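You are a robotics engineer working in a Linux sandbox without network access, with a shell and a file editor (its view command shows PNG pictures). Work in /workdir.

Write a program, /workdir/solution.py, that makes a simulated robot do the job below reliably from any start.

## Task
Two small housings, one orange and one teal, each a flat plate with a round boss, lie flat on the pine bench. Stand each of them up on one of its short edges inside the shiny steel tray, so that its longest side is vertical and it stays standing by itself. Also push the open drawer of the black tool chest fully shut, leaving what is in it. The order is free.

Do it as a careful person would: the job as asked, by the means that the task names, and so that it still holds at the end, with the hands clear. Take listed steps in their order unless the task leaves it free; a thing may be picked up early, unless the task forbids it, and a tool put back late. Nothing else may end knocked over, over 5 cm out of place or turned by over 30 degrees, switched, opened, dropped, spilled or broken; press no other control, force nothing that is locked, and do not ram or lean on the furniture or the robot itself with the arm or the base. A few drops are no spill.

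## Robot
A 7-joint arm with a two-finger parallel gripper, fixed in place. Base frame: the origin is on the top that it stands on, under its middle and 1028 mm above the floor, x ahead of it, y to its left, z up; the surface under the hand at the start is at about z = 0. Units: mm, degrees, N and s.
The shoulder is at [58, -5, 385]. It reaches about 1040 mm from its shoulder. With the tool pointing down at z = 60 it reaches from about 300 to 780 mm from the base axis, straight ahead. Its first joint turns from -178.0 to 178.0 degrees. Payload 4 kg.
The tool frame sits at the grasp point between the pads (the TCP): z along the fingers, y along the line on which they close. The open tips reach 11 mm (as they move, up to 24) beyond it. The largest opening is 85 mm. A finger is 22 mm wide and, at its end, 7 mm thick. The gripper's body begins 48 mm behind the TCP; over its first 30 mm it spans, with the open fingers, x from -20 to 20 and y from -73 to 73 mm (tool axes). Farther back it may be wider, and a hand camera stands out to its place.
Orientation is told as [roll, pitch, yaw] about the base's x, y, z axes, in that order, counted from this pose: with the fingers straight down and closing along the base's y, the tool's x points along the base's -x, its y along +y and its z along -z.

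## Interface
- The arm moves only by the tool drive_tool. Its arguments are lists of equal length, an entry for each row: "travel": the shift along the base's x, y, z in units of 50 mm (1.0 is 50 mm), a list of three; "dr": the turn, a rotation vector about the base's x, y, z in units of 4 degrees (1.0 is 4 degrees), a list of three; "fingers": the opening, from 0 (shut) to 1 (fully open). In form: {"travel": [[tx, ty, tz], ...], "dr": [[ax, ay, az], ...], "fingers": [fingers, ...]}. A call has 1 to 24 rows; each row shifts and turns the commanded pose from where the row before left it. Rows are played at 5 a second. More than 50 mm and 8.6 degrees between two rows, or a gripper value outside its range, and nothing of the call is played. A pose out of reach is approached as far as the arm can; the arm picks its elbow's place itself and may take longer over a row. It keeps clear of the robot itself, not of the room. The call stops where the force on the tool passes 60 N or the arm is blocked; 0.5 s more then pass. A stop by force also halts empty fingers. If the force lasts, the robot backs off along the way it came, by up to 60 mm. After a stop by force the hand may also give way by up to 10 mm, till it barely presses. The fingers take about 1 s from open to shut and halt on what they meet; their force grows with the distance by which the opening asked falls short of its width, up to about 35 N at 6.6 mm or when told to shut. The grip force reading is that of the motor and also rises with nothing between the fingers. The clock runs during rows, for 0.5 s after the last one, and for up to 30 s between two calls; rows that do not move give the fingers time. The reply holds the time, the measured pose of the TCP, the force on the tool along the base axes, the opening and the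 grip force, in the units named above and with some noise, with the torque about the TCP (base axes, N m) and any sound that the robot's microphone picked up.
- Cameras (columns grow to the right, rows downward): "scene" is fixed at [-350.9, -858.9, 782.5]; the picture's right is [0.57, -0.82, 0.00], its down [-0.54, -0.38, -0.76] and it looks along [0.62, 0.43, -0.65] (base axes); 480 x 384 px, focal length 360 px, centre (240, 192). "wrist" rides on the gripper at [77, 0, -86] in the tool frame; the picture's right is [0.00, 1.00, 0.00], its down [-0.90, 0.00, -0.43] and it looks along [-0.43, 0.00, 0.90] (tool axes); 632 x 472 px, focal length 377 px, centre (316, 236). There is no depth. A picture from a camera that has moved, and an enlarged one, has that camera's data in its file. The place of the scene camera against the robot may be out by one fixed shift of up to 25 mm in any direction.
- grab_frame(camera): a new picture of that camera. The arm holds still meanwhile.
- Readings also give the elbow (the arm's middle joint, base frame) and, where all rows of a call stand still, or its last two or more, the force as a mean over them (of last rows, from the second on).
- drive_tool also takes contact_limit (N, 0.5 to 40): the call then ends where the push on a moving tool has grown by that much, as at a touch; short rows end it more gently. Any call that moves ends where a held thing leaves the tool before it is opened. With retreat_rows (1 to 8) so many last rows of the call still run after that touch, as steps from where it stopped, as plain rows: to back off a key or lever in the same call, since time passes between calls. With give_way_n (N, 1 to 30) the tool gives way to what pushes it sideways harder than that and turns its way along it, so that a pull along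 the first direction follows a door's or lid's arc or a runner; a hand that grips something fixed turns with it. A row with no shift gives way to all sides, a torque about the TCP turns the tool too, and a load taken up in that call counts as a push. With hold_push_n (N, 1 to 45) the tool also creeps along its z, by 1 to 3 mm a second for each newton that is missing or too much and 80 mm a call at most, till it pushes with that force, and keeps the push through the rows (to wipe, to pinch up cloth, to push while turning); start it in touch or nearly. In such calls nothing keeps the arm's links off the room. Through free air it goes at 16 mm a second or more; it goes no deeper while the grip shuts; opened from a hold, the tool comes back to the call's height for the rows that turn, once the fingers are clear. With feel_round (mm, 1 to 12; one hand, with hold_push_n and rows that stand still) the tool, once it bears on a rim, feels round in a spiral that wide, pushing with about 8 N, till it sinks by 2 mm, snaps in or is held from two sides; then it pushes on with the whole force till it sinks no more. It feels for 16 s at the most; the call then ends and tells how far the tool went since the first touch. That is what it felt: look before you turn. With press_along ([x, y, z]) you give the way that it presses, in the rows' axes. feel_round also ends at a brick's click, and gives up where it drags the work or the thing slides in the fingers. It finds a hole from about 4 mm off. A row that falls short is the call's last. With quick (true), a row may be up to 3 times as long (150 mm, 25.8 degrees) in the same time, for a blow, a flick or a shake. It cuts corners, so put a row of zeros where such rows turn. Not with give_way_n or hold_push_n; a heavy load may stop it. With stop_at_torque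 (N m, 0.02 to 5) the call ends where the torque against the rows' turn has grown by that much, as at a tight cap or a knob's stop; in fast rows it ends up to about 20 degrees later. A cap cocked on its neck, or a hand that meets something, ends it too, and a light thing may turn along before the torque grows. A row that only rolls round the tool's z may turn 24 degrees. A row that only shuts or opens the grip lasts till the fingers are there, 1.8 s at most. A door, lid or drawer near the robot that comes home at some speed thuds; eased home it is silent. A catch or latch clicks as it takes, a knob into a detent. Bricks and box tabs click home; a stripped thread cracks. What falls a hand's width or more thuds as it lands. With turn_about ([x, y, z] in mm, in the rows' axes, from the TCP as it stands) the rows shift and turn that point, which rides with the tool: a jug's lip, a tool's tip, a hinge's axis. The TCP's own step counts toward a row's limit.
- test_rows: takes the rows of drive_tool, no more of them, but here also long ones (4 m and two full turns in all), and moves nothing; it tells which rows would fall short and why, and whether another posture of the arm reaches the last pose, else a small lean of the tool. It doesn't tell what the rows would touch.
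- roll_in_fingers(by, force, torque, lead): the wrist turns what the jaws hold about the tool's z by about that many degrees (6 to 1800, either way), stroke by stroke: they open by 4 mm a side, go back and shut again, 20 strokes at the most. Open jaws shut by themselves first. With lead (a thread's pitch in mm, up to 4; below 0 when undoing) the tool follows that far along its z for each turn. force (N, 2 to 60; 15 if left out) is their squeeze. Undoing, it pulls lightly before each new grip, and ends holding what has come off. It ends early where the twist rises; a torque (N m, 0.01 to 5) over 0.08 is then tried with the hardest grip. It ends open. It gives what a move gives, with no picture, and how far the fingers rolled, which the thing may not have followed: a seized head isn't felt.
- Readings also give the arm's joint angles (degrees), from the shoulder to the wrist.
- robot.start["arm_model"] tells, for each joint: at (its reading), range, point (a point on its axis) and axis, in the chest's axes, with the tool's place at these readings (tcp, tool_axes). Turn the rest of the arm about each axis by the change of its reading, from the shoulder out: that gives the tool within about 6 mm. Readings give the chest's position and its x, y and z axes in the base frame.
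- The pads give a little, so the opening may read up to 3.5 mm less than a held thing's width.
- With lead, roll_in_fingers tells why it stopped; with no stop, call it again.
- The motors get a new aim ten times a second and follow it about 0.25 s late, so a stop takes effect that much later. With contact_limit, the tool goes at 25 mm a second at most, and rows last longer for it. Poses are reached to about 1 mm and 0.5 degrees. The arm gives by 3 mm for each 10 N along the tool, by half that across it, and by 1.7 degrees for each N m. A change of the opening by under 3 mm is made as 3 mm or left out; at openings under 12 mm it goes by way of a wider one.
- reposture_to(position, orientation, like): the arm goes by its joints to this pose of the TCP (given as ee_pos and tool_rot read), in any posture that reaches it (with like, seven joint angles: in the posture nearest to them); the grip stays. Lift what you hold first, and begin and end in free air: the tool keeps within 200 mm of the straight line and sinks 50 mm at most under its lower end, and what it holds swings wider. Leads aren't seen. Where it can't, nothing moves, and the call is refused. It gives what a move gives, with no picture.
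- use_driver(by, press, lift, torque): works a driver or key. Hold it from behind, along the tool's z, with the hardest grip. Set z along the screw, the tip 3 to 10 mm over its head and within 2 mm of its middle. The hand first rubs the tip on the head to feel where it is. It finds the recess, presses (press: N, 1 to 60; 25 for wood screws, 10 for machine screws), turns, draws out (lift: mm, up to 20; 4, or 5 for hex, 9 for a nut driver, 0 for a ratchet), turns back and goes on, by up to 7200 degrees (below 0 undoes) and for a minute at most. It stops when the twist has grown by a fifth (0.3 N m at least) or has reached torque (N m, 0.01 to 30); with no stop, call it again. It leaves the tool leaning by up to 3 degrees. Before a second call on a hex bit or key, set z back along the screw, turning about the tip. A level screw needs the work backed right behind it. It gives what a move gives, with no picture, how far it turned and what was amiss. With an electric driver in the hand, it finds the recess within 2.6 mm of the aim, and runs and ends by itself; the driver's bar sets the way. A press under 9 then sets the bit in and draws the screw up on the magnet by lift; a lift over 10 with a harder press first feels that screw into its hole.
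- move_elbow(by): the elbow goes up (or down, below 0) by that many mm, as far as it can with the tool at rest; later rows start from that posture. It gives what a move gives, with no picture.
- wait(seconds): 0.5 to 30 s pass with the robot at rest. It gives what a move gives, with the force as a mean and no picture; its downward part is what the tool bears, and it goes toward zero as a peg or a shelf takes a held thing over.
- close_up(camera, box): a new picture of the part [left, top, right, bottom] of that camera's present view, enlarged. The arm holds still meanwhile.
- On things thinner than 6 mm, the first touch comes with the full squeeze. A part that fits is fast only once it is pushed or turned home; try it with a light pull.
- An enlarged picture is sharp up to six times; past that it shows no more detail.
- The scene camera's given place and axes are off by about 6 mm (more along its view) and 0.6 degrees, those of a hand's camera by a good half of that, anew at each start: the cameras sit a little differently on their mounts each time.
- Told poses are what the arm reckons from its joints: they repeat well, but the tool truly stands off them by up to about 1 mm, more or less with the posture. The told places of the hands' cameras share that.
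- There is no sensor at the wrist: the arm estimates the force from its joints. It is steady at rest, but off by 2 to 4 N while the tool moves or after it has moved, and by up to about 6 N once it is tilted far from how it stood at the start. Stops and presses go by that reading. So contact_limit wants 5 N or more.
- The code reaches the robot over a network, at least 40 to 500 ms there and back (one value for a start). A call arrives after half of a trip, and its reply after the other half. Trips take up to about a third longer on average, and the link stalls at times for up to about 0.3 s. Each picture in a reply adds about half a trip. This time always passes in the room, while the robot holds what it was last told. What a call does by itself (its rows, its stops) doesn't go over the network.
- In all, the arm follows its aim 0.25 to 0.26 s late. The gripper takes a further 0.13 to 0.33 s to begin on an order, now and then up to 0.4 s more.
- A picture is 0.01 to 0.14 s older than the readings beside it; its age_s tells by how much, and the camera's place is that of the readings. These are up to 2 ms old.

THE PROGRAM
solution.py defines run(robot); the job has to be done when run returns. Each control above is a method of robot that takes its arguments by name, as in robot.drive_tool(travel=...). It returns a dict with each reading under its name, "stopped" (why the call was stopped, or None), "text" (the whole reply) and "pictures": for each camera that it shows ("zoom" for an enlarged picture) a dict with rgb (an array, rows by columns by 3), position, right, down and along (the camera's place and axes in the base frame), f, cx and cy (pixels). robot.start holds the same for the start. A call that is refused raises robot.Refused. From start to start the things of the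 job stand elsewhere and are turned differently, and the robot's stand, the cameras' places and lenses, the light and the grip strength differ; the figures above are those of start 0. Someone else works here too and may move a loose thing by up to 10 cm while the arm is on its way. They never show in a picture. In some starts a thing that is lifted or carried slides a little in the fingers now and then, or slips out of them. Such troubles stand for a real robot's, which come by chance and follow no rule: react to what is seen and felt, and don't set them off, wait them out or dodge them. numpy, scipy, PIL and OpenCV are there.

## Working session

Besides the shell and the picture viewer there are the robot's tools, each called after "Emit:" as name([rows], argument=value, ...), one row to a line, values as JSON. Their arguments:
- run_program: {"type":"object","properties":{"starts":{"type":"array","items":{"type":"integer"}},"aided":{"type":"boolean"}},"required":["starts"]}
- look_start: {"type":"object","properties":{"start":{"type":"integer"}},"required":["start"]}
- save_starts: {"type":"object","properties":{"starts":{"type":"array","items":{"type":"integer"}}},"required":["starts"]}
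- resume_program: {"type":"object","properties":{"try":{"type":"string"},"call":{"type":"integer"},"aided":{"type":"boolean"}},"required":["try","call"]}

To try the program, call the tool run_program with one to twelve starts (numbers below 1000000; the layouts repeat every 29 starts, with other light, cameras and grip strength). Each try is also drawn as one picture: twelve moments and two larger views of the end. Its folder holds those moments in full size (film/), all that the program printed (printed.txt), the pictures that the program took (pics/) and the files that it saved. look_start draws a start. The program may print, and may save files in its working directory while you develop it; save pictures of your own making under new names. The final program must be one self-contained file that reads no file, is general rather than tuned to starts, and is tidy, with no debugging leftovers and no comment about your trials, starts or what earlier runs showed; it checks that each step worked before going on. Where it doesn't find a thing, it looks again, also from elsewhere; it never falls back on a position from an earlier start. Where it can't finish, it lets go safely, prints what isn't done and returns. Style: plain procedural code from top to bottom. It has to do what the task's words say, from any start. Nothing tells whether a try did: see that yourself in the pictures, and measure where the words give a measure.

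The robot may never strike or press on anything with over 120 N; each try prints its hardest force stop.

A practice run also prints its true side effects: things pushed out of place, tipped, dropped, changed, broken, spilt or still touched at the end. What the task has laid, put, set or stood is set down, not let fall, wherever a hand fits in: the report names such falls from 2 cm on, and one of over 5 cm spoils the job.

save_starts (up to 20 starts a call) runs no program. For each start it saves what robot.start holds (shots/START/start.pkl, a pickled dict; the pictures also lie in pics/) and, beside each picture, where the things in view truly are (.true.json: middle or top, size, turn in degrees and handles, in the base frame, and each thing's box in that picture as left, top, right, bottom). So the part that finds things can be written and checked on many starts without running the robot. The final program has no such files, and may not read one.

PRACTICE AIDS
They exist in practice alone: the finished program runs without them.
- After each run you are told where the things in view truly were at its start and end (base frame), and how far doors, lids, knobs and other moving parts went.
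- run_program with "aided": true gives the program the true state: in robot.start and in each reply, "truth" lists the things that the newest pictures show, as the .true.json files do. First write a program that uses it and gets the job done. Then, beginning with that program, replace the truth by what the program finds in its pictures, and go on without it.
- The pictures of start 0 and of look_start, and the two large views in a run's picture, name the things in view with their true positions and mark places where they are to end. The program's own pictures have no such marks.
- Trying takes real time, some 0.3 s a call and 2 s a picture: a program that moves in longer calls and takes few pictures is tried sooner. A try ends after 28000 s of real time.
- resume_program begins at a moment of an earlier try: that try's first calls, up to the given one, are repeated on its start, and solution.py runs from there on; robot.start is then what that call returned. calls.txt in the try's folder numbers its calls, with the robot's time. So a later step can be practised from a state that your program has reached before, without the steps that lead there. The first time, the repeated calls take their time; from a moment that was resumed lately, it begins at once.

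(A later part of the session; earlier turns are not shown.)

```bash
cd /workdir && ls && wc -l src/*.py && cat build.sh && cat src/p1_head.py src/p2_arm.py
```

```text
brief.sh
build.sh
dev.py
lib0.py
mont.py
pics
runs
shots
show.py
solution.py
src
src_v1
start0
survey0.py
t1.py
t10.py
t11.py
t12.py
t13.py
t14.py
t15.py
t16.py
t17.py
t18.py
t19.py
t19b.py
t2.py
t20.py
t21.py
t22.py
t23.py
t24.py
t25.py
t3.py
t4.py
t5.py
t6.py
t7.py
t8.py
t9.py
tab.py
truth.py
v
   81 src/p1_head.py
  194 src/p2_arm.py
  426 src/p3_vision.py
  100 src/p3b_track.py
  290 src/p4_plan.py
  323 src/p5_job.py
   34 src/p6_debug.py
 1448 total
cat src/p1_head.py src/p2_arm.py src/p3_vision.py src/p3b_track.py src/p4_plan.py src/p5_job.py src/p6_debug.py > dev.py
if [ "$1" = final ]; then grep -v '#DBG' dev.py > solution.py; else cp dev.py solution.py; fi
"""Shut the chest's drawer and stand both housings on a short edge in the tray.

A housing is gripped across its width with the hand leaning one way and is set down with the hand
leaning the other way, which turns it upright. Units are mm, degrees and N, in the base frame.
"""
import itertools

import cv2
import numpy as np
from scipy import ndimage, optimize
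from scipy.sparse import csgraph
from scipy.spatial.transform import Rotation

# The robot.
FINGERS_DOWN = np.diag([-1.0, 1.0, -1.0])
FULL_OPENING = 85.0
EMPTY_WIDTH = 9.0
PAD_HALF = 11.0
CAMERA_IN_TOOL = np.array([77.0, 0.0, -86.0])
CAMERA_LEAN = 25.5
CAMERA_OUTLINE = [(63.0, -89.0), (84.0, -80.0), (96.0, -103.0), (76.0, -113.0)]
HAND_BOXES = [((-53, -13, -120), (-31, 13, -81)), ((30, -46, -161), (74, 46, -135))]
ARM_RADIUS = 62.0
COLUMN_RADIUS = 75.0
CEILING = 930.0
JOINT_MARGIN = 8.0
STAND_BOXES = [((-100, -160, 0), (130, 205, 103)),
               ((-90, 122, 0), (-20, 188, 1000))]

# A housing, about the middle of its plate: x along its length, z toward the boss.
PLATE_HALF = np.array([25.0, 20.0, 7.0])
PLATE_ROUNDING = 2.8
BOSS_RADIUS = 11.0
BOSS_TOP = 13.0
HOLE_RADIUS = 3.3
HOUSING_HIGH = np.array([PLATE_HALF[0], PLATE_HALF[1], BOSS_TOP])
COLOURS = ("orange", "teal")

# The tray, about the middle of its foot: x along its length.
TRAY_HALF = np.array([85.0, 65.0])
TRAY_ROUNDING = 20.0
TRAY_RIM = 40.0
TRAY_FLOOR = 4.0

# The chest, about the foot of its front corner on the robot's side: x into it, y away from it.
# The wall, its pegboard, the shelf and the hooks fill all that lies beyond their nearest corners.
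CHEST_HEIGHT = 375.0
DRAWER_SIDE_Y = -16.0
DRAWER_TRAVEL = 242.0
PANEL_X, PANEL_FOOT, PANEL_TOP = -9.0, 16.0, 88.0
HANDLE_X, HANDLE_Z, HANDLE_RADIUS = -36.0, 73.5, 8.5
UPPER_HANDLES_Z = (123.5, 173.5, 223.5, 273.5)
WALL_X = 352.0
WALL_CORNERS = [(WALL_X, -3000, -3000), (332, 55, 270), (222, 290, 360), (240, 55, 480)]

# The ground plan of the loose things on the bench.
PLAN_CELL = 4.0
PLAN_AXIS = np.arange(-900.0, 900.1, PLAN_CELL)
PLAN_LEVELS = np.arange(5.0, 80.0, 10.0)

# How the work is done.
SWEEP_PLACE = (400.0, 0.0, 460.0)
SWEEPS = ((-72.0, -36.0, 0.0, 36.0, 72.0), (-105.0, -54.0, -18.0, 18.0, 54.0, 105.0))
MISFIT_LIMIT = 1.9
ROUNDS = 12
ANY_WAY = np.diag([1.0, 1.0, 1.0, 2.0, 2.0, 2.0])
ON_THE_GROUND = ANY_WAY[[0, 1, 5]]
GROUND_SHIFTS = np.array(list(itertools.product(np.arange(-27.5, 28.0, 2.5), np.arange(-27.5, 28.0, 2.5), [0.0])))
FACE_RESTS = (("x", 0.0, 0.0), ("x", 180.0, 0.0), ("x", 90.0, 0.12), ("y", 90.0, 0.12))
HOVER = np.array([0.0, 0.0, 75.0])
GRIP_TILTS = (-45.0, -40.0, -35.0, -15.0, 0.0, 15.0, 45.0, 50.0, 55.0)
GRIP_OFFSET = 9.0
FINGER_GAPS = (11.0, 6.0)
RELEASE_GAP = 7.0
PUSH_RUN_UP = 45.0
PUSH_LIMITS = (15.0, 28.0, 40.0)
FLUSH = 6.0

arm = {"camera_shift": np.zeros(3)}
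world = {"chest": None, "drawer": 0.0, "tray": None, "heights": None, "clutter": None,
         "housings": {}, "unsure": set(), "last_place": {}, "held": None, "grip": None, "blocked": []}


# ---------------------------------------------------------------- geometry

def turn(axis, degrees):
    return Rotation.from_euler(axis, degrees, degrees=True).as_matrix()


def angle_between(axes_a, axes_b):
    return np.degrees(Rotation.from_matrix(axes_a @ axes_b.T).magnitude())


def tool_axes(heading, tilt):
    """Tool axes with the camera on the side of heading; tilt > 0 leans the fingers that way."""
    return turn("z", heading + 180.0) @ turn("y", tilt) @ FINGERS_DOWN


def from_frame(frame, points):
    """Base coordinates of points given in an upright frame (x, y, yaw)."""
    return np.asarray(points, float) @ turn("z", frame[2]).T + [frame[0], frame[1], 0.0]


def to_frame(frame, points):
    return (np.asarray(points, float) - [frame[0], frame[1], 0.0]) @ turn("z", frame[2])


def corners(low, high):
    return np.array(list(itertools.product(*zip(low, high))), float)


def box_distance(points, low, high):
    beyond = np.maximum(np.asarray(low) - points, points - np.asarray(high))
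    return np.linalg.norm(np.maximum(beyond, 0.0), axis=-1) + np.minimum(beyond.max(axis=-1), 0.0)


# ---------------------------------------------------------------- kinematics

def read_pose(reply):
    return np.array(reply["ee_pos"], float), turn("xyz", reply["tool_rot"]) @ FINGERS_DOWN


def load_arm(start):
    model = start["arm_model"]
    chest_axes = np.array(start["chest axes"], float)
    axes = np.array(model["axis"]) @ chest_axes
    arm["axes"] = axes / np.linalg.norm(axes, axis=1, keepdims=True)
    arm["points"] = np.array(model["point"]) @ chest_axes + start["chest position"]
    arm["at"] = np.array(model["at"], float)
    arm["range"] = np.array(model["range"], float)
    arm["start_pose"] = arm["aim"] = read_pose(start)
    arm["reply"] = start
    arm["opening"] = FULL_OPENING


def forward(postures):
    """TCP, tool axes, joint points and joint axes for each row of joint angles."""
    angles = np.radians(np.atleast_2d(postures) - arm["at"])
    rotation = np.tile(np.eye(3), (len(angles), 1, 1))
    shift = np.zeros((len(angles), 3))
    points, axes = [], []
    for point, axis, angle in zip(arm["points"], arm["axes"], angles.T):
        points.append(rotation @ point + shift)
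        axes.append(rotation @ axis)
        rotation = rotation @ Rotation.from_rotvec(angle[:, None] * axis).as_matrix()
        shift = points[-1] - rotation @ point
    tcp, tool = arm["start_pose"]
    return rotation @ tcp + shift, rotation @ tool, np.stack(points, 1), np.stack(axes, 1)


def converge(postures, tcps, tools, rounds, swivel=None):
    """Smallest joint changes that reach the poses; with swivel, the third joint is held there."""
    postures = np.array(postures, float)
    for _ in range(rounds + 1):
        tcp, tool, points, axes = forward(postures)
        error = np.hstack([(tcps - tcp) / 300.0,
                           Rotation.from_matrix(tools @ tool.transpose(0, 2, 1)).as_rotvec()])
        jacobian = np.concatenate([np.cross(axes, tcp[:, None] - points) / 300.0, axes], axis=2)
        if swivel is not None:
            jacobian[:, 2] = 0.0
        normal = jacobian.transpose(0, 2, 1) @ jacobian + 1e-4 * np.eye(6)
        step = np.degrees(jacobian @ np.linalg.solve(normal, error[..., None]))[..., 0]
        postures += step / np.maximum(1.0, np.abs(step).max(axis=1, keepdims=True) / 20.0)
        if swivel is not None:
            postures[:, 2] += np.clip(swivel - postures[:, 2], -8.0, 8.0)
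    return postures, np.linalg.norm(error, axis=1) < 2e-3


def joint_margin(postures):
    """Degrees to the nearest joint limit or to the stretched wrist."""
    margin = np.minimum(postures - arm["range"][:, 0], arm["range"][:, 1] - postures)
    margin[..., 3] = np.minimum(margin[..., 3] * 2.0, postures[..., 3] - 10.0)
    return np.minimum(margin.min(axis=-1), np.abs(postures[..., 5]))


def find_postures(tcps, tools, swivels=(0.0, -30.0, 30.0)):
    """Elbow-up postures for the poses, and for each of them the index of its pose."""
    points = arm["points"]
    upper, fore = np.linalg.norm(points[3] - points[1]), np.linalg.norm(points[5] - points[3])
    offset = tcps - np.linalg.norm(arm["start_pose"][0] - points[5]) * tools[:, :, 2] - points[1]
    reach = np.clip(np.linalg.norm(offset, axis=1), upper - fore + 1.0, upper + fore - 1.0)
    seeds = np.zeros((len(tcps), 7))
    seeds[:, 0] = np.degrees(np.arctan2(offset[:, 1], offset[:, 0]))
    seeds[:, 1] = np.degrees(np.arctan2(np.hypot(offset[:, 0], offset[:, 1]), offset[:, 2])
                             - np.arccos((reach**2 + upper**2 - fore**2) / (2 * reach * upper)))
    seeds[:, 3] = np.degrees(np.arccos((reach**2 - upper**2 - fore**2) / (2 * upper * fore)))
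    _, tool, _, axes = forward(seeds)
    wrist = np.stack([np.cross(axes[:, 5], axes[:, 4]), axes[:, 5], axes[:, 4]], axis=2)
    rest = wrist.transpose(0, 2, 1) @ tools @ tool.transpose(0, 2, 1) @ wrist
    seeds[:, 4] = np.degrees(np.arctan2(rest[:, 1, 2], rest[:, 0, 2]))
    seeds[:, 5] = np.degrees(np.arccos(np.clip(rest[:, 2, 2], -1.0, 1.0)))
    seeds[:, 6] = np.degrees(np.arctan2(rest[:, 2, 1], -rest[:, 2, 0]))
    seeds[:, 6] *= np.sign(axes[0, 4] @ axes[0, 6])

    index = np.tile(np.arange(len(tcps)), len(swivels))
    postures, reached = converge(seeds[index], tcps[index], tools[index], 14,
                                 np.repeat(swivels, len(tcps)))
    flipped = postures * [1, 1, 1, 1, 1, -1, 1] + [0, 0, 0, 0, 180, 0, 180]
    postures = (np.vstack([postures, flipped]) + 180.0) % 360.0 - 180.0
    usable = np.tile(reached, 2) & (joint_margin(postures) > JOINT_MARGIN)
    return postures[usable], np.tile(index, 2)[usable]


# ---------------------------------------------------------------- motion

def posture_now():
    return np.array(arm["reply"]["joint angles"], float)


def note(reply, aim):
    """Remember the reply, the commanded pose (a stop resets it) and where a housing was lost."""
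    for line in reply["text"].splitlines(): #DBG
        if "sound" in line.lower() or "heard" in line.lower(): dbg("  SOUND", line[:150]) #DBG
    if reply["stopped"] and "as much as was asked" not in reply["stopped"]: dbg("  STOP", reply["stopped"][:150]) #DBG
    pose = read_pose(reply)
    on_course = np.linalg.norm(pose[0] - aim[0]) < 15.0 and angle_between(pose[1], aim[1]) < 5.0
    arrived = on_course and not reply["stopped"]
    arm["reply"], arm["aim"] = reply, aim if arrived else pose
    if world["held"] and reply["width"] < EMPTY_WIDTH:
        dbg("  LOST", np.round(pose[0])) #DBG
        world["last_place"][world["held"]] = pose[0]
        world["held"] = world["grip"] = None
    return arrived


def slide(robot, tcp, tool=None, step=25.0, **options):
    """Move the tool along a straight line, step mm a row. True if it got there."""
    tcp_from, tool_from = arm["aim"]
    shift = np.asarray(tcp, float) - tcp_from
    spin = Rotation.from_matrix((tool_from if tool is None else tool) @ tool_from.T)
    spin = spin.as_rotvec(degrees=True)
    count = int(max(np.linalg.norm(shift) / step, np.linalg.norm(spin) / 5.0)) + 1
    for done in range(0, count, 24):
        rows = min(24, count - done)
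        reply = robot.drive_tool(travel=[(shift / count / 50.0).tolist()] * rows,
                                 dr=[(spin / count / 4.0).tolist()] * rows,
                                 fingers=[arm["opening"] / FULL_OPENING] * rows, **options)
        share = (done + rows) / count
        turned = Rotation.from_rotvec(spin * share, degrees=True).as_matrix()
        if not note(reply, (tcp_from + shift * share, turned @ tool_from)):
            return False
    return True


def hold_still(robot, rows=2):
    """Stand still for some rows and give the mean force on the tool."""
    reply = robot.drive_tool(travel=[[0.0] * 3] * rows, dr=[[0.0] * 3] * rows,
                             fingers=[arm["opening"] / FULL_OPENING] * rows)
    note(reply, arm["aim"])
    return np.array(reply["ft_force"], float)


def set_fingers(robot, opening):
    arm["opening"] = float(np.clip(opening, 0.0, FULL_OPENING))
    hold_still(robot, 7)
    return arm["reply"]["width"]


def swing(robot, posture):
    """Go by the joints, in legs short enough to keep to the checked path. True if it got there."""
    origin = posture_now()
    legs = int((np.abs(posture - origin) / [50, 30, 60, 40, 70, 50, 110]).max()) + 1
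    for leg in range(1, legs + 1):
        waypoint = origin + (posture - origin) * leg / legs
        tcp, tool = (part[0] for part in forward(waypoint)[:2])
        angles = Rotation.from_matrix(tool @ FINGERS_DOWN.T).as_euler("xyz", degrees=True)
        try:
            reply = robot.reposture_to(position=tcp.tolist(), orientation=angles.tolist(),
                                       like=waypoint.tolist())
        except robot.Refused:
            dbg("  REFUSED", np.round(origin), np.round(waypoint)) #DBG
            return False
        if not note(reply, (tcp, tool)):
            return False
    return True
```

```bash
cd /workdir && cat src/p3_vision.py
```

```text
# ---------------------------------------------------------------- the hand's shape

def tip_reach(opening):
    """How far the finger tips stand out beyond the TCP."""
    return np.sqrt(57.0**2 - (opening / 2.0 - 5.5) ** 2) - 33.0


def finger_boxes(opening):
    """Pad, finger, knuckle and outer link on the tool's +y side."""
    tip, side = tip_reach(opening), opening / 2.0
    return [((-PAD_HALF, side, tip - 38), (PAD_HALF, side + 7, tip)),
            ((-9, side + 7, tip - 38), (9, side + 13, tip - 7)),
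            ((-15, side, tip - 58), (15, side + 31, tip - 39)),
            ((-19, 10, -92), (19, 61 + opening / 7.0, tip - 58))]


# ---------------------------------------------------------------- pictures

def project(view, points):
    """Pixel places of points, and their depths."""
    offset = np.asarray(points, float) - view["position"]
    depth = offset @ view["along"]
    across = np.stack([offset @ view["right"], offset @ view["down"]], axis=-1)
    centre = [view["cx"] - 0.5, view["cy"] - 0.5]
    return centre + view["f"] * across / np.maximum(depth, 5.0)[..., None], depth


def cast(view, pixel, height):
    """The point at this height that a pixel shows."""
    ray = (view["along"] + (pixel[0] + 0.5 - view["cx"]) / view["f"] * view["right"]
           + (pixel[1] + 0.5 - view["cy"]) / view["f"] * view["down"])
    return view["position"] + ray * (height - view["position"][2]) / min(ray[2], -1e-3)


def sample(view, layer, points):
    """Values of a picture's layer at points; 0 outside the picture."""
    pixels, depth = project(view, points)
    values = ndimage.map_coordinates(view[layer], [pixels[..., 1], pixels[..., 0]], order=1)
    return np.where(depth > 20.0, values, 0.0)


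def step_across(view, layer, pairs):
    """By how much a layer is greater at the first points than at the second, where both show."""
    values = sample(view, layer, pairs)
    return (values[0] - values[1]) * sample(view, "open", pairs).min(axis=0)


def paint(mask, view, points):
    """Mark the picture of the convex body that the points span."""
    pixels = np.rint(project(view, points)[0]).astype(np.int32)
    cv2.fillConvexPoly(mask, cv2.convexHull(pixels), 1)


def ramp(values, low, high):
    return np.clip((values - low) / (high - low), 0.0, 1.0)


def analyse(picture, hand=None):
    """Add layers to a picture: what is open to view, bright, bench, orange or teal."""
    view = dict(picture, picture=picture, hand=hand)
    red, green, blue = cv2.split(cv2.GaussianBlur(view["rgb"].astype(np.float32), (0, 0), 0.8))
    value = np.maximum(np.maximum(red, green), np.maximum(blue, 1.0))
    hidden = np.zeros(value.shape, np.uint8)
    if hand is not None:
        tcp, tool, opening = hand
        view["position"] = picture["position"] + tool @ arm["camera_shift"]
        for (low, high), side in itertools.product(finger_boxes(opening), (1, -1)):
            paint(hidden, view, tcp + corners(low, high) * [1, side, 1] @ tool.T)
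        hidden = cv2.dilate(hidden, np.ones((9, 9), np.uint8))
    view["open"] = 1.0 - hidden.astype(np.float32)

    warmth = ((red + green) / 2.0 - blue) / value
    redness = (red - green) / value
    woody = (warmth > 0.1) & (np.abs(redness - 0.08) < 0.12) & (value > 90.0)
    level = np.median(value[woody]) if woody.any() else 200.0
    usual_warmth = np.percentile(warmth[woody], 65) if woody.any() else 0.2
    least_warmth = np.clip(usual_warmth - 0.115, 0.06, 0.18) * (1.0 - 0.7 * ramp(value, 245.0, 254.0))
    wood = (ramp(warmth - least_warmth, -0.03, 0.03) * ramp(value / level, 0.35, 0.55)
            * ramp(-redness, -0.3, -0.22) * ramp(redness, -0.14, -0.08))
    glare = ramp(np.minimum(np.minimum(red, green), blue), 235.0, 248.0)
    view["wood"] = (wood - (1.0 - wood) * (1.0 - glare)) * view["open"]
    view["taken"] = np.where(view["wood"] < -0.3, 1.0, -1.0).astype(np.float32) * view["open"]
    view["bright"] = ramp(value / level, 0.15, 0.85)
    usual_redness = np.median(redness[woody]) if woody.any() else 0.08
    orange = (red - green - 0.3 * (red - blue)) / (value + 30.0) - 0.42 * usual_redness
    crimson = (redness > 0.35) & (red - green > 0.88 * (red - blue))
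    teal = (green - red) / (value + 30.0) + 0.7 * usual_redness
    view["orange"] = (ramp(orange, 0.0, 0.07) * ~crimson).astype(np.float32)
    view["teal"] = ramp(teal, 0.1, 0.22) * (np.abs(green - blue) < 0.8 * (green - red))
    view["layers"] = {colour: np.dstack([red, green, blue, view[colour], view["open"]]).astype(np.float32)
                      for colour in COLOURS}
    return view


def calibrate_camera(views):
    """Work out from the edges of the open pads where the hand's camera truly sits."""
    tip, side = tip_reach(FULL_OPENING), FULL_OPENING / 2.0
    edges = [((PAD_HALF, side + 1.2, tip - back), (0, 1, 0)) for back in range(6, 36, 3)]
    edges += [((-PAD_HALF, side, tip - back), (-1.5, 0, 0)) for back in range(6, 36, 3)]
    edges += [((x, side, tip), (0, 0, 1.5)) for x in range(-6, 7, 2)]
    edges += [((PAD_HALF, side + y, tip - 37.5), (0, 0, 1)) for y in range(2, 7)]
    points, brighter = (np.vstack([part, part * [1, -1, 1]]) for part in np.array(edges, float).swapaxes(0, 1))

    def contrast(shift, gap):
        pairs = np.stack([points + gap * brighter, points - gap * brighter]) - shift
        values = sum(sample(view, "bright", view["hand"][0] + pairs @ view["hand"][1].T) for view in views)
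        return (values[0] - values[1]).sum()

    shift = max(itertools.product(np.arange(-7.5, 7.6, 1.5), repeat=3), key=lambda trial: contrast(trial, 1.5))
    arm["camera_shift"] = arm["camera_shift"] + climb(lambda trial: contrast(trial, 0.4), shift, [0.6] * 3, 3)


def look(robot):
    reply = robot.grab_frame(camera="wrist")
    dbg_truth(reply, True) #DBG
    return analyse(reply["pictures"]["wrist"], (*read_pose(arm["reply"]), arm["reply"]["width"]))


def ground_grid(axis, height):
    x, y = np.meshgrid(axis, axis, indexing="ij")
    return np.stack([x, y, np.full_like(x, height)], axis=-1)


def wood_plan(views, axis, height):
    """Seen from above at this height: 1 where the views show bench, -1 where something else."""
    grid = ground_grid(axis, height)
    shown = np.array([sample(view, "wood", grid) for view in views])
    plan = shown.sum(axis=0) / np.maximum(np.abs(shown).sum(axis=0), 1.0)
    plan[box_distance(grid, *STAND_BOXES[0]) < 40.0] = 0.0
    return plan.astype(np.float32)


def match_plan(plan, axis, pattern, radius, yaws):
    """Best score and frame for a pattern, a function of x and y that gives the plan's values."""
    cell = axis[1] - axis[0]
    count = int(radius / cell)
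    patch = ground_grid(np.arange(-count, count + 1) * cell, 0.0)
    best = (-np.inf, None)
    for yaw in yaws:
        local = to_frame((0.0, 0.0, yaw), patch)
        kernel = pattern(local[..., 0], local[..., 1]).astype(np.float32)
        scores = cv2.filter2D(plan, -1, kernel / np.abs(kernel).sum(), borderType=cv2.BORDER_CONSTANT)
        row, column = np.unravel_index(scores.argmax(), scores.shape)
        if scores[row, column] > best[0]:
            best = (scores[row, column], np.array([axis[row], axis[column], yaw]))
    return best


def climb(score, guess, steps, rounds):
    """Maximise a score by trying each neighbour on a grid that gets finer."""
    best = np.array(guess, float)
    moves = np.array(list(itertools.product((0, -1, 1), repeat=len(best)))) * steps
    for level in range(rounds):
        for _ in range(4):
            trials = best + moves / 2**level
            choice = int(np.argmax([score(trial) for trial in trials]))
            best = trials[choice]
            if choice == 0:
                break
    return best


# ---------------------------------------------------------------- the tray

def rim_distance(x, y):
    """Signed distance from the tray's outline, in its own frame."""
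    beyond_x = np.abs(x) - TRAY_HALF[0] + TRAY_ROUNDING
    beyond_y = np.abs(y) - TRAY_HALF[1] + TRAY_ROUNDING
    return (np.hypot(np.maximum(beyond_x, 0.0), np.maximum(beyond_y, 0.0))
            + np.minimum(np.maximum(beyond_x, beyond_y), 0.0) - TRAY_ROUNDING)


def rim_points(outward):
    bearing = np.radians(np.arange(2.0, 360.0, 4.0))
    way = np.stack([np.cos(bearing), np.sin(bearing)], axis=1)
    points = way * 80.0
    for _ in range(8):
        points -= way * (rim_distance(*points.T) - outward)[:, None]
    return np.column_stack([points, np.full(len(points), TRAY_RIM)])


def fit_tray(views, guess):
    """The tray's frame near a guess, and how clearly its rim parts steel from bench there."""
    def contrast(frame, outer, inner):
        pairs = from_frame(frame, np.stack([outer, inner]))
        return sum(step_across(view, "wood", pairs).sum() for view in views)

    frame = guess
    for gap, step in ((9.0, 4.0), (2.5, 2.0)):
        rings = rim_points(gap), rim_points(-gap - 1.0)
        frame = climb(lambda trial: contrast(trial, *rings), frame, [step, step, step * 0.7], 3)
    seen = sum(sample(view, "open", from_frame(frame, rim_points(0.0))).sum() for view in views)
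    return frame, contrast(frame, rim_points(5.0), rim_points(-5.0)) / max(2.0 * seen, 60.0)


def find_tray(views, known):
    """The tray's frame, or None; it is sought round its known place, if there is one."""
    def pattern(x, y):
        distance = rim_distance(x, y)
        return ((distance > 2) & (distance < 20)) * 1.0 - (distance < -2) * np.where(distance > -20, 1.0, 0.3)

    axis = PLAN_AXIS[::2]
    plan = wood_plan(views, axis, TRAY_RIM)
    plan[furniture_distance(ground_grid(axis, 20.0)) < 0.0] = 0.0
    if known is not None:
        plan[np.linalg.norm(to_frame(known, ground_grid(axis, 0.0)), axis=-1) > 250.0] = 0.0
    guess = match_plan(plan, axis, pattern, 130.0, np.arange(0.0, 180.0, 6.0))[1]
    frame, contrast = fit_tray(views, guess)
    return frame if contrast > 0.35 else None


# ---------------------------------------------------------------- the chest

def chest_pattern(drawer):
    """The bench round the near corner of the chest and of its drawer, and along the wall."""
    def pattern(x, y):
        tongue = np.maximum(PANEL_X - drawer - x, y - DRAWER_SIDE_Y)
        outside = np.minimum(np.minimum(np.maximum(-x, y), tongue), WALL_X - x)
        near = (y > -250.0) & (y < 500.0) & (x < WALL_X + 100.0)
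        return near * np.sign(outside) * np.where(np.abs(outside) < 70.0, 1.0, 0.25 * (outside < 200.0))
    return pattern


def find_chest(views, scene):
    """The chest's rough frame and how far its drawer is out; no frame if it does not show."""
    axis = np.arange(-1400.0, 1400.1, 12.0)
    plan = wood_plan(views, axis, 5.0)
    plan = np.where(plan != 0.0, plan, 0.5 * wood_plan([scene], axis, 5.0))
    yaw = match_plan(plan, axis, chest_pattern(DRAWER_TRAVEL / 2), 680.0, np.arange(0.0, 360.0, 4.0))[1][2]
    trials = [(*match_plan(plan, axis, chest_pattern(drawer), 680.0, yaw + np.arange(-4.0, 4.1, 1.0)), drawer)
              for drawer in np.arange(0.0, DRAWER_TRAVEL, 20.0)]
    score, frame, drawer = max(trials, key=lambda trial: trial[0])
    return (frame, drawer) if score > 0.6 else (None, 0.0)


def chest_probes():
    """Pairs of a bright and a dark point on the chest's body, and on its drawer when shut."""
    body, drawer = [], []
    for y in np.arange(-450.0, -40.0, 15.0):
        for gap in (-1.25 * HANDLE_RADIUS, 1.25 * HANDLE_RADIUS):
            body += [[(HANDLE_X, y, z), (HANDLE_X + gap, y, z + gap)] for z in UPPER_HANDLES_Z]
            drawer.append([(HANDLE_X, y, HANDLE_Z), (HANDLE_X + gap, y, HANDLE_Z + gap)])
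        drawer.append([(PANEL_X - 3.0, y, PANEL_FOOT - 3.0), (PANEL_X, y, PANEL_FOOT + 5.0)])
    for z, x in itertools.product(UPPER_HANDLES_Z, (-18.0, -23.0, -28.0)):
        body.append([(x, DRAWER_SIDE_Y - 13.0, z), (x, DRAWER_SIDE_Y + 2.0, z)])
    body += [[(x, 6.0, 0.0), (x, 0.0, 6.0)] for x in np.arange(10.0, 200.0, 12.0)]
    return np.swapaxes(body, 0, 1), np.swapaxes(drawer, 0, 1)


def fit_chest(views, frame):
    """Chest frame, drawer opening and contrast, from views of the front; the guess may be rough."""
    body_pairs, drawer_pairs = chest_probes()

    def probes(trial):
        body, front, side, yaw = trial
        pairs = np.concatenate([body_pairs + [body, side, 0], drawer_pairs + [front, side, 0]], axis=1)
        return from_frame(frame + [0.0, 0.0, yaw], pairs)

    def contrast(trial):
        return sum(step_across(view, "bright", probes(trial)).sum() for view in views)

    starts = []
    for yaw in (-3.0, -1.5, 0.0, 1.5, 3.0):
        body = max(np.arange(-48.0, 49.0, 4.0), key=lambda x: contrast([x, -DRAWER_TRAVEL, 0.0, yaw]))
        front = max(body - np.arange(0.0, DRAWER_TRAVEL, 4.0), key=lambda x: contrast([body, x, 0.0, yaw]))
        side = max(np.arange(-60.0, 61.0, 4.0), key=lambda y: contrast([body, front, y, yaw]))
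        starts.append([body, front, side, yaw])
    body, front, side, yaw = best = climb(contrast, max(starts, key=contrast), [3.0, 3.0, 3.0, 0.6], 3)
    origin = from_frame(frame + [0.0, 0.0, yaw], [body, side, 0.0])
    seen = sum(sample(view, "open", probes(best)[0]).sum() for view in views)
    return np.r_[origin[:2], frame[2] + yaw], body - front, contrast(best) / max(seen, 200.0)


def furniture_distance(points):
    """Distance from the chest with its drawer and handles, and from the wall with what hangs on it."""
    if world["chest"] is None:
        return np.full(points.shape[:-1], np.inf)
    local = to_frame(world["chest"], points)
    front = HANDLE_X - HANDLE_RADIUS
    far = 3000.0
    boxes = [((0, -far, -far), (far, 0, CHEST_HEIGHT)),
             ((front, -far, 110), (0, DRAWER_SIDE_Y, CHEST_HEIGHT - 30)),
             ((front - world["drawer"], -far, -far), (0, DRAWER_SIDE_Y, PANEL_TOP))]
    boxes += [(corner, (far, far, far)) for corner in WALL_CORNERS]
    return np.min([box_distance(local, low, high) for low, high in boxes], axis=0)


# ---------------------------------------------------------------- the housings

def ring(radius, height):
    bearing = np.radians(np.arange(0.0, 360.0, 18.0))
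    return np.column_stack([radius * np.cos(bearing), radius * np.sin(bearing), np.full(len(bearing), height)])


def rounded_plate():
    outward = corners([0, 0, 0], [1, 1, 1])[1:]
    corner = PLATE_HALF + PLATE_ROUNDING * (outward / np.linalg.norm(outward, axis=1, keepdims=True) - 1.0)
    return np.vstack([corner * signs for signs in corners([-1, -1, -1], [1, 1, 1])])


PLATE = rounded_plate()
BOSS = np.vstack([ring(BOSS_RADIUS, PLATE_HALF[2]), ring(BOSS_RADIUS, BOSS_TOP)])
HOLE = ring(HOLE_RADIUS, BOSS_TOP)


def housing_points(pose):
    return pose[0] + np.vstack([PLATE, BOSS]) @ pose[1].T


def find_blobs(view, colour):
    """Middle pixel and area of each patch of a colour that is brighter than a reflection."""
    mask = ((view[colour] * view["open"] > 0.6) & (view["bright"] > 0.2)).astype(np.uint8)
    mask = cv2.morphologyEx(cv2.morphologyEx(mask, cv2.MORPH_CLOSE, np.ones((3, 3))), cv2.MORPH_OPEN, np.ones((5, 5)))
    _, _, stats, middles = cv2.connectedComponentsWithStats(mask)
    return zip(middles[1:], stats[1:, cv2.CC_STAT_AREA])


def hull_sides(view, pose, part):
    """First corner, run and outward normal of each side of the picture of a housing's part."""
    pixels = project(view, pose[0] + part @ pose[1].T)[0]
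    hull = pixels[cv2.convexHull(pixels.astype(np.float32), returnPoints=False)[:, 0]]
    runs = np.roll(hull, -1, axis=0) - hull
    return hull, runs, runs[:, ::-1] * [1.0, -1.0] / (np.linalg.norm(runs, axis=1, keepdims=True) + 1e-9)


def pixels_outside(pixels, sides):
    hull, _, normals = sides
    return (pixels @ normals.T - (hull * normals).sum(axis=1)).max(axis=1)


def pixels_along(sides, count):
    """Evenly spread pixels on a hull's rim, and the outward normals there."""
    hull, runs, normals = sides
    ends = np.cumsum(np.r_[0.0, np.linalg.norm(runs, axis=1) + 1e-9])
    places = np.interp((np.arange(count) + 0.5) / count * ends[-1], ends, np.arange(len(ends)))
    side = places.astype(int)
    return hull[side] + runs[side] * (places - side)[:, None], normals[side]


def moved(pose, change):
    """A pose after a shift and a turn about its middle, given as six numbers."""
    return pose[0] + change[:3], Rotation.from_rotvec(change[3:], degrees=True).as_matrix() @ pose[1]


def rough_poses(views, colour, poses, shifts, count):
    """The few of these poses, each at the best of the shifts, whose rims enclose the colour best."""
    trials = []
    for pose in poses:
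        scores = 0.0
        for view in views:
            pixels, normals = pixels_along(hull_sides(view, pose, PLATE), 60)
            middles = project(view, pose[0] + shifts)[0] - project(view, pose[0])[0]
            for gap in (-5.0, -2.0, 2.0, 5.0):
                probes = (middles[:, None] + pixels + gap * normals).astype(np.float32)
                scores -= np.sign(gap) * cv2.remap(view[colour], probes, None, cv2.INTER_LINEAR).sum(axis=1)
        trials.append((scores.max(), (pose[0] + shifts[scores.argmax()], pose[1])))
    return [pose for _, pose in sorted(trials, key=lambda trial: -trial[0])[:count]]


def rim_match(view, colour, pose, gap):
    """How sharply a picture shows a housing's edges in this pose, and what share of its rim it shows."""
    plate, boss, hole = (hull_sides(view, pose, part) for part in (PLATE, BOSS, HOLE))
    pixels, normals = (np.vstack(part) for part in
                       zip(pixels_along(plate, 100), pixels_along(boss, 30), pixels_along(hole, 20)))
    probes = pixels + np.array([-gap - 2.0, -gap, gap, gap + 2.0])[:, None, None] * normals
    deep, inner, outer, far = cv2.remap(view["layers"][colour], probes.astype(np.float32), None, cv2.INTER_LINEAR)
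    edge = np.sqrt(np.linalg.norm((inner - outer)[:, :3], axis=1) / 100.0 + 0.01)
    rim = np.clip(1.5 * (deep - far)[:, 3], 0.0, 1.0)
    sight = view["position"] - pose[0]
    facing = ramp(sight @ pose[1][:, 2] / np.linalg.norm(sight), 0.2, 0.4)
    weights = np.r_[rim[:100] + 0.1 * deep[:100, 3], np.maximum(rim, 0.5 * facing * deep[:, 3])[100:130],
                    1.5 * facing * (far[:, 3] * (outer[:, 1] > inner[:, 1]))[130:]]
    sharpness = (weights @ edge + 0.3 * gap * (inner - outer)[:130, 3].sum()) / 100.0
    bare = np.r_[pixels_outside(pixels[:100], boss), pixels_outside(pixels[100:130], plate)] > 1.0
    shown = bare & (far[:130, 4] > 0.5)
    return sharpness, np.array([rim[:130][shown].sum(), shown.sum()])


def fit_rim(views, colour, starts, freedom):
    """The pose near one of the starts whose edges show best, their sharpness and the rim's share."""
    def blur(steps, start, gap):
        pose = moved(start, steps @ freedom)
        return 1e-4 * steps @ steps - sum(rim_match(view, colour, pose, gap)[0] for view in views)

    fits = []
    for start in starts:
        steps = np.zeros(len(freedom))
        for gap in (2.5, 1.0):
            simplex = steps + 0.6 * gap * np.eye(len(steps) + 1, len(steps), -1)
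            fit = optimize.minimize(blur, steps, (start, gap), "Nelder-Mead",
                                    options={"initial_simplex": simplex, "xatol": 0.1, "fatol": 2e-3})
            steps = fit.x
        fits.append((fit.fun, moved(start, steps @ freedom)))
    least_blur, pose = min(fits, key=lambda fit: fit[0])
    matched, shown = sum(rim_match(view, colour, pose, 1.0)[1] for view in views)
    return pose, matched / max(shown, 40.0) * (1.0 - 0.1 * least_blur / len(views)) / 1.1


def floor_height(point):
    if world["tray"] is not None and rim_distance(*to_frame(world["tray"], point)[:2]) < 0.0:
        return TRAY_FLOOR
    return 0.0


def fit_resting(views, colour, pixel):
    """Likeliest pose of a housing that the first view shows at this pixel, and how sure that is."""
    def starts(rest, count):
        height = -housing_points((np.zeros(3), rest))[:, 2].min()
        middle = cast(views[0], pixel, height + floor_height(cast(views[0], pixel, height)))
        poses = [(middle, turn("z", yaw) @ rest) for yaw in range(0, 180 if rest[2, 2] ** 2 > 0.99 else 360, 12)]
        return rough_poses(views, colour, poses, GROUND_SHIFTS, count)

    trials = []
    for axis, angle, rarity in FACE_RESTS:
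        pose, share = fit_rim(views, colour, starts(turn(axis, angle), 2), ON_THE_GROUND)
        trials.append((pose, share - rarity * (floor_height(pose[0]) == 0.0)))
    DBG["trials"] = [round(float(t[1]), 2) for t in trials] #DBG
    if 0.5 < max(share for _, share in trials) < 0.8 and len(views) > 1:
        leaning = [starts(turn(axis, angle), 1)[0] for axis in "xy" for angle in (20, 45, 70, 110, 135, 160)]
        pose, share = fit_rim(views, colour, rough_poses(views, colour, leaning, np.zeros((1, 3)), 4), ANY_WAY)
        if housing_points(pose)[:, 2].min() > -5.0:
            trials.append((pose, share - 0.2))
        DBG["trials"].append(round(float(share) - .2, 2)) #DBG
    return max(trials, key=lambda trial: trial[1])
```

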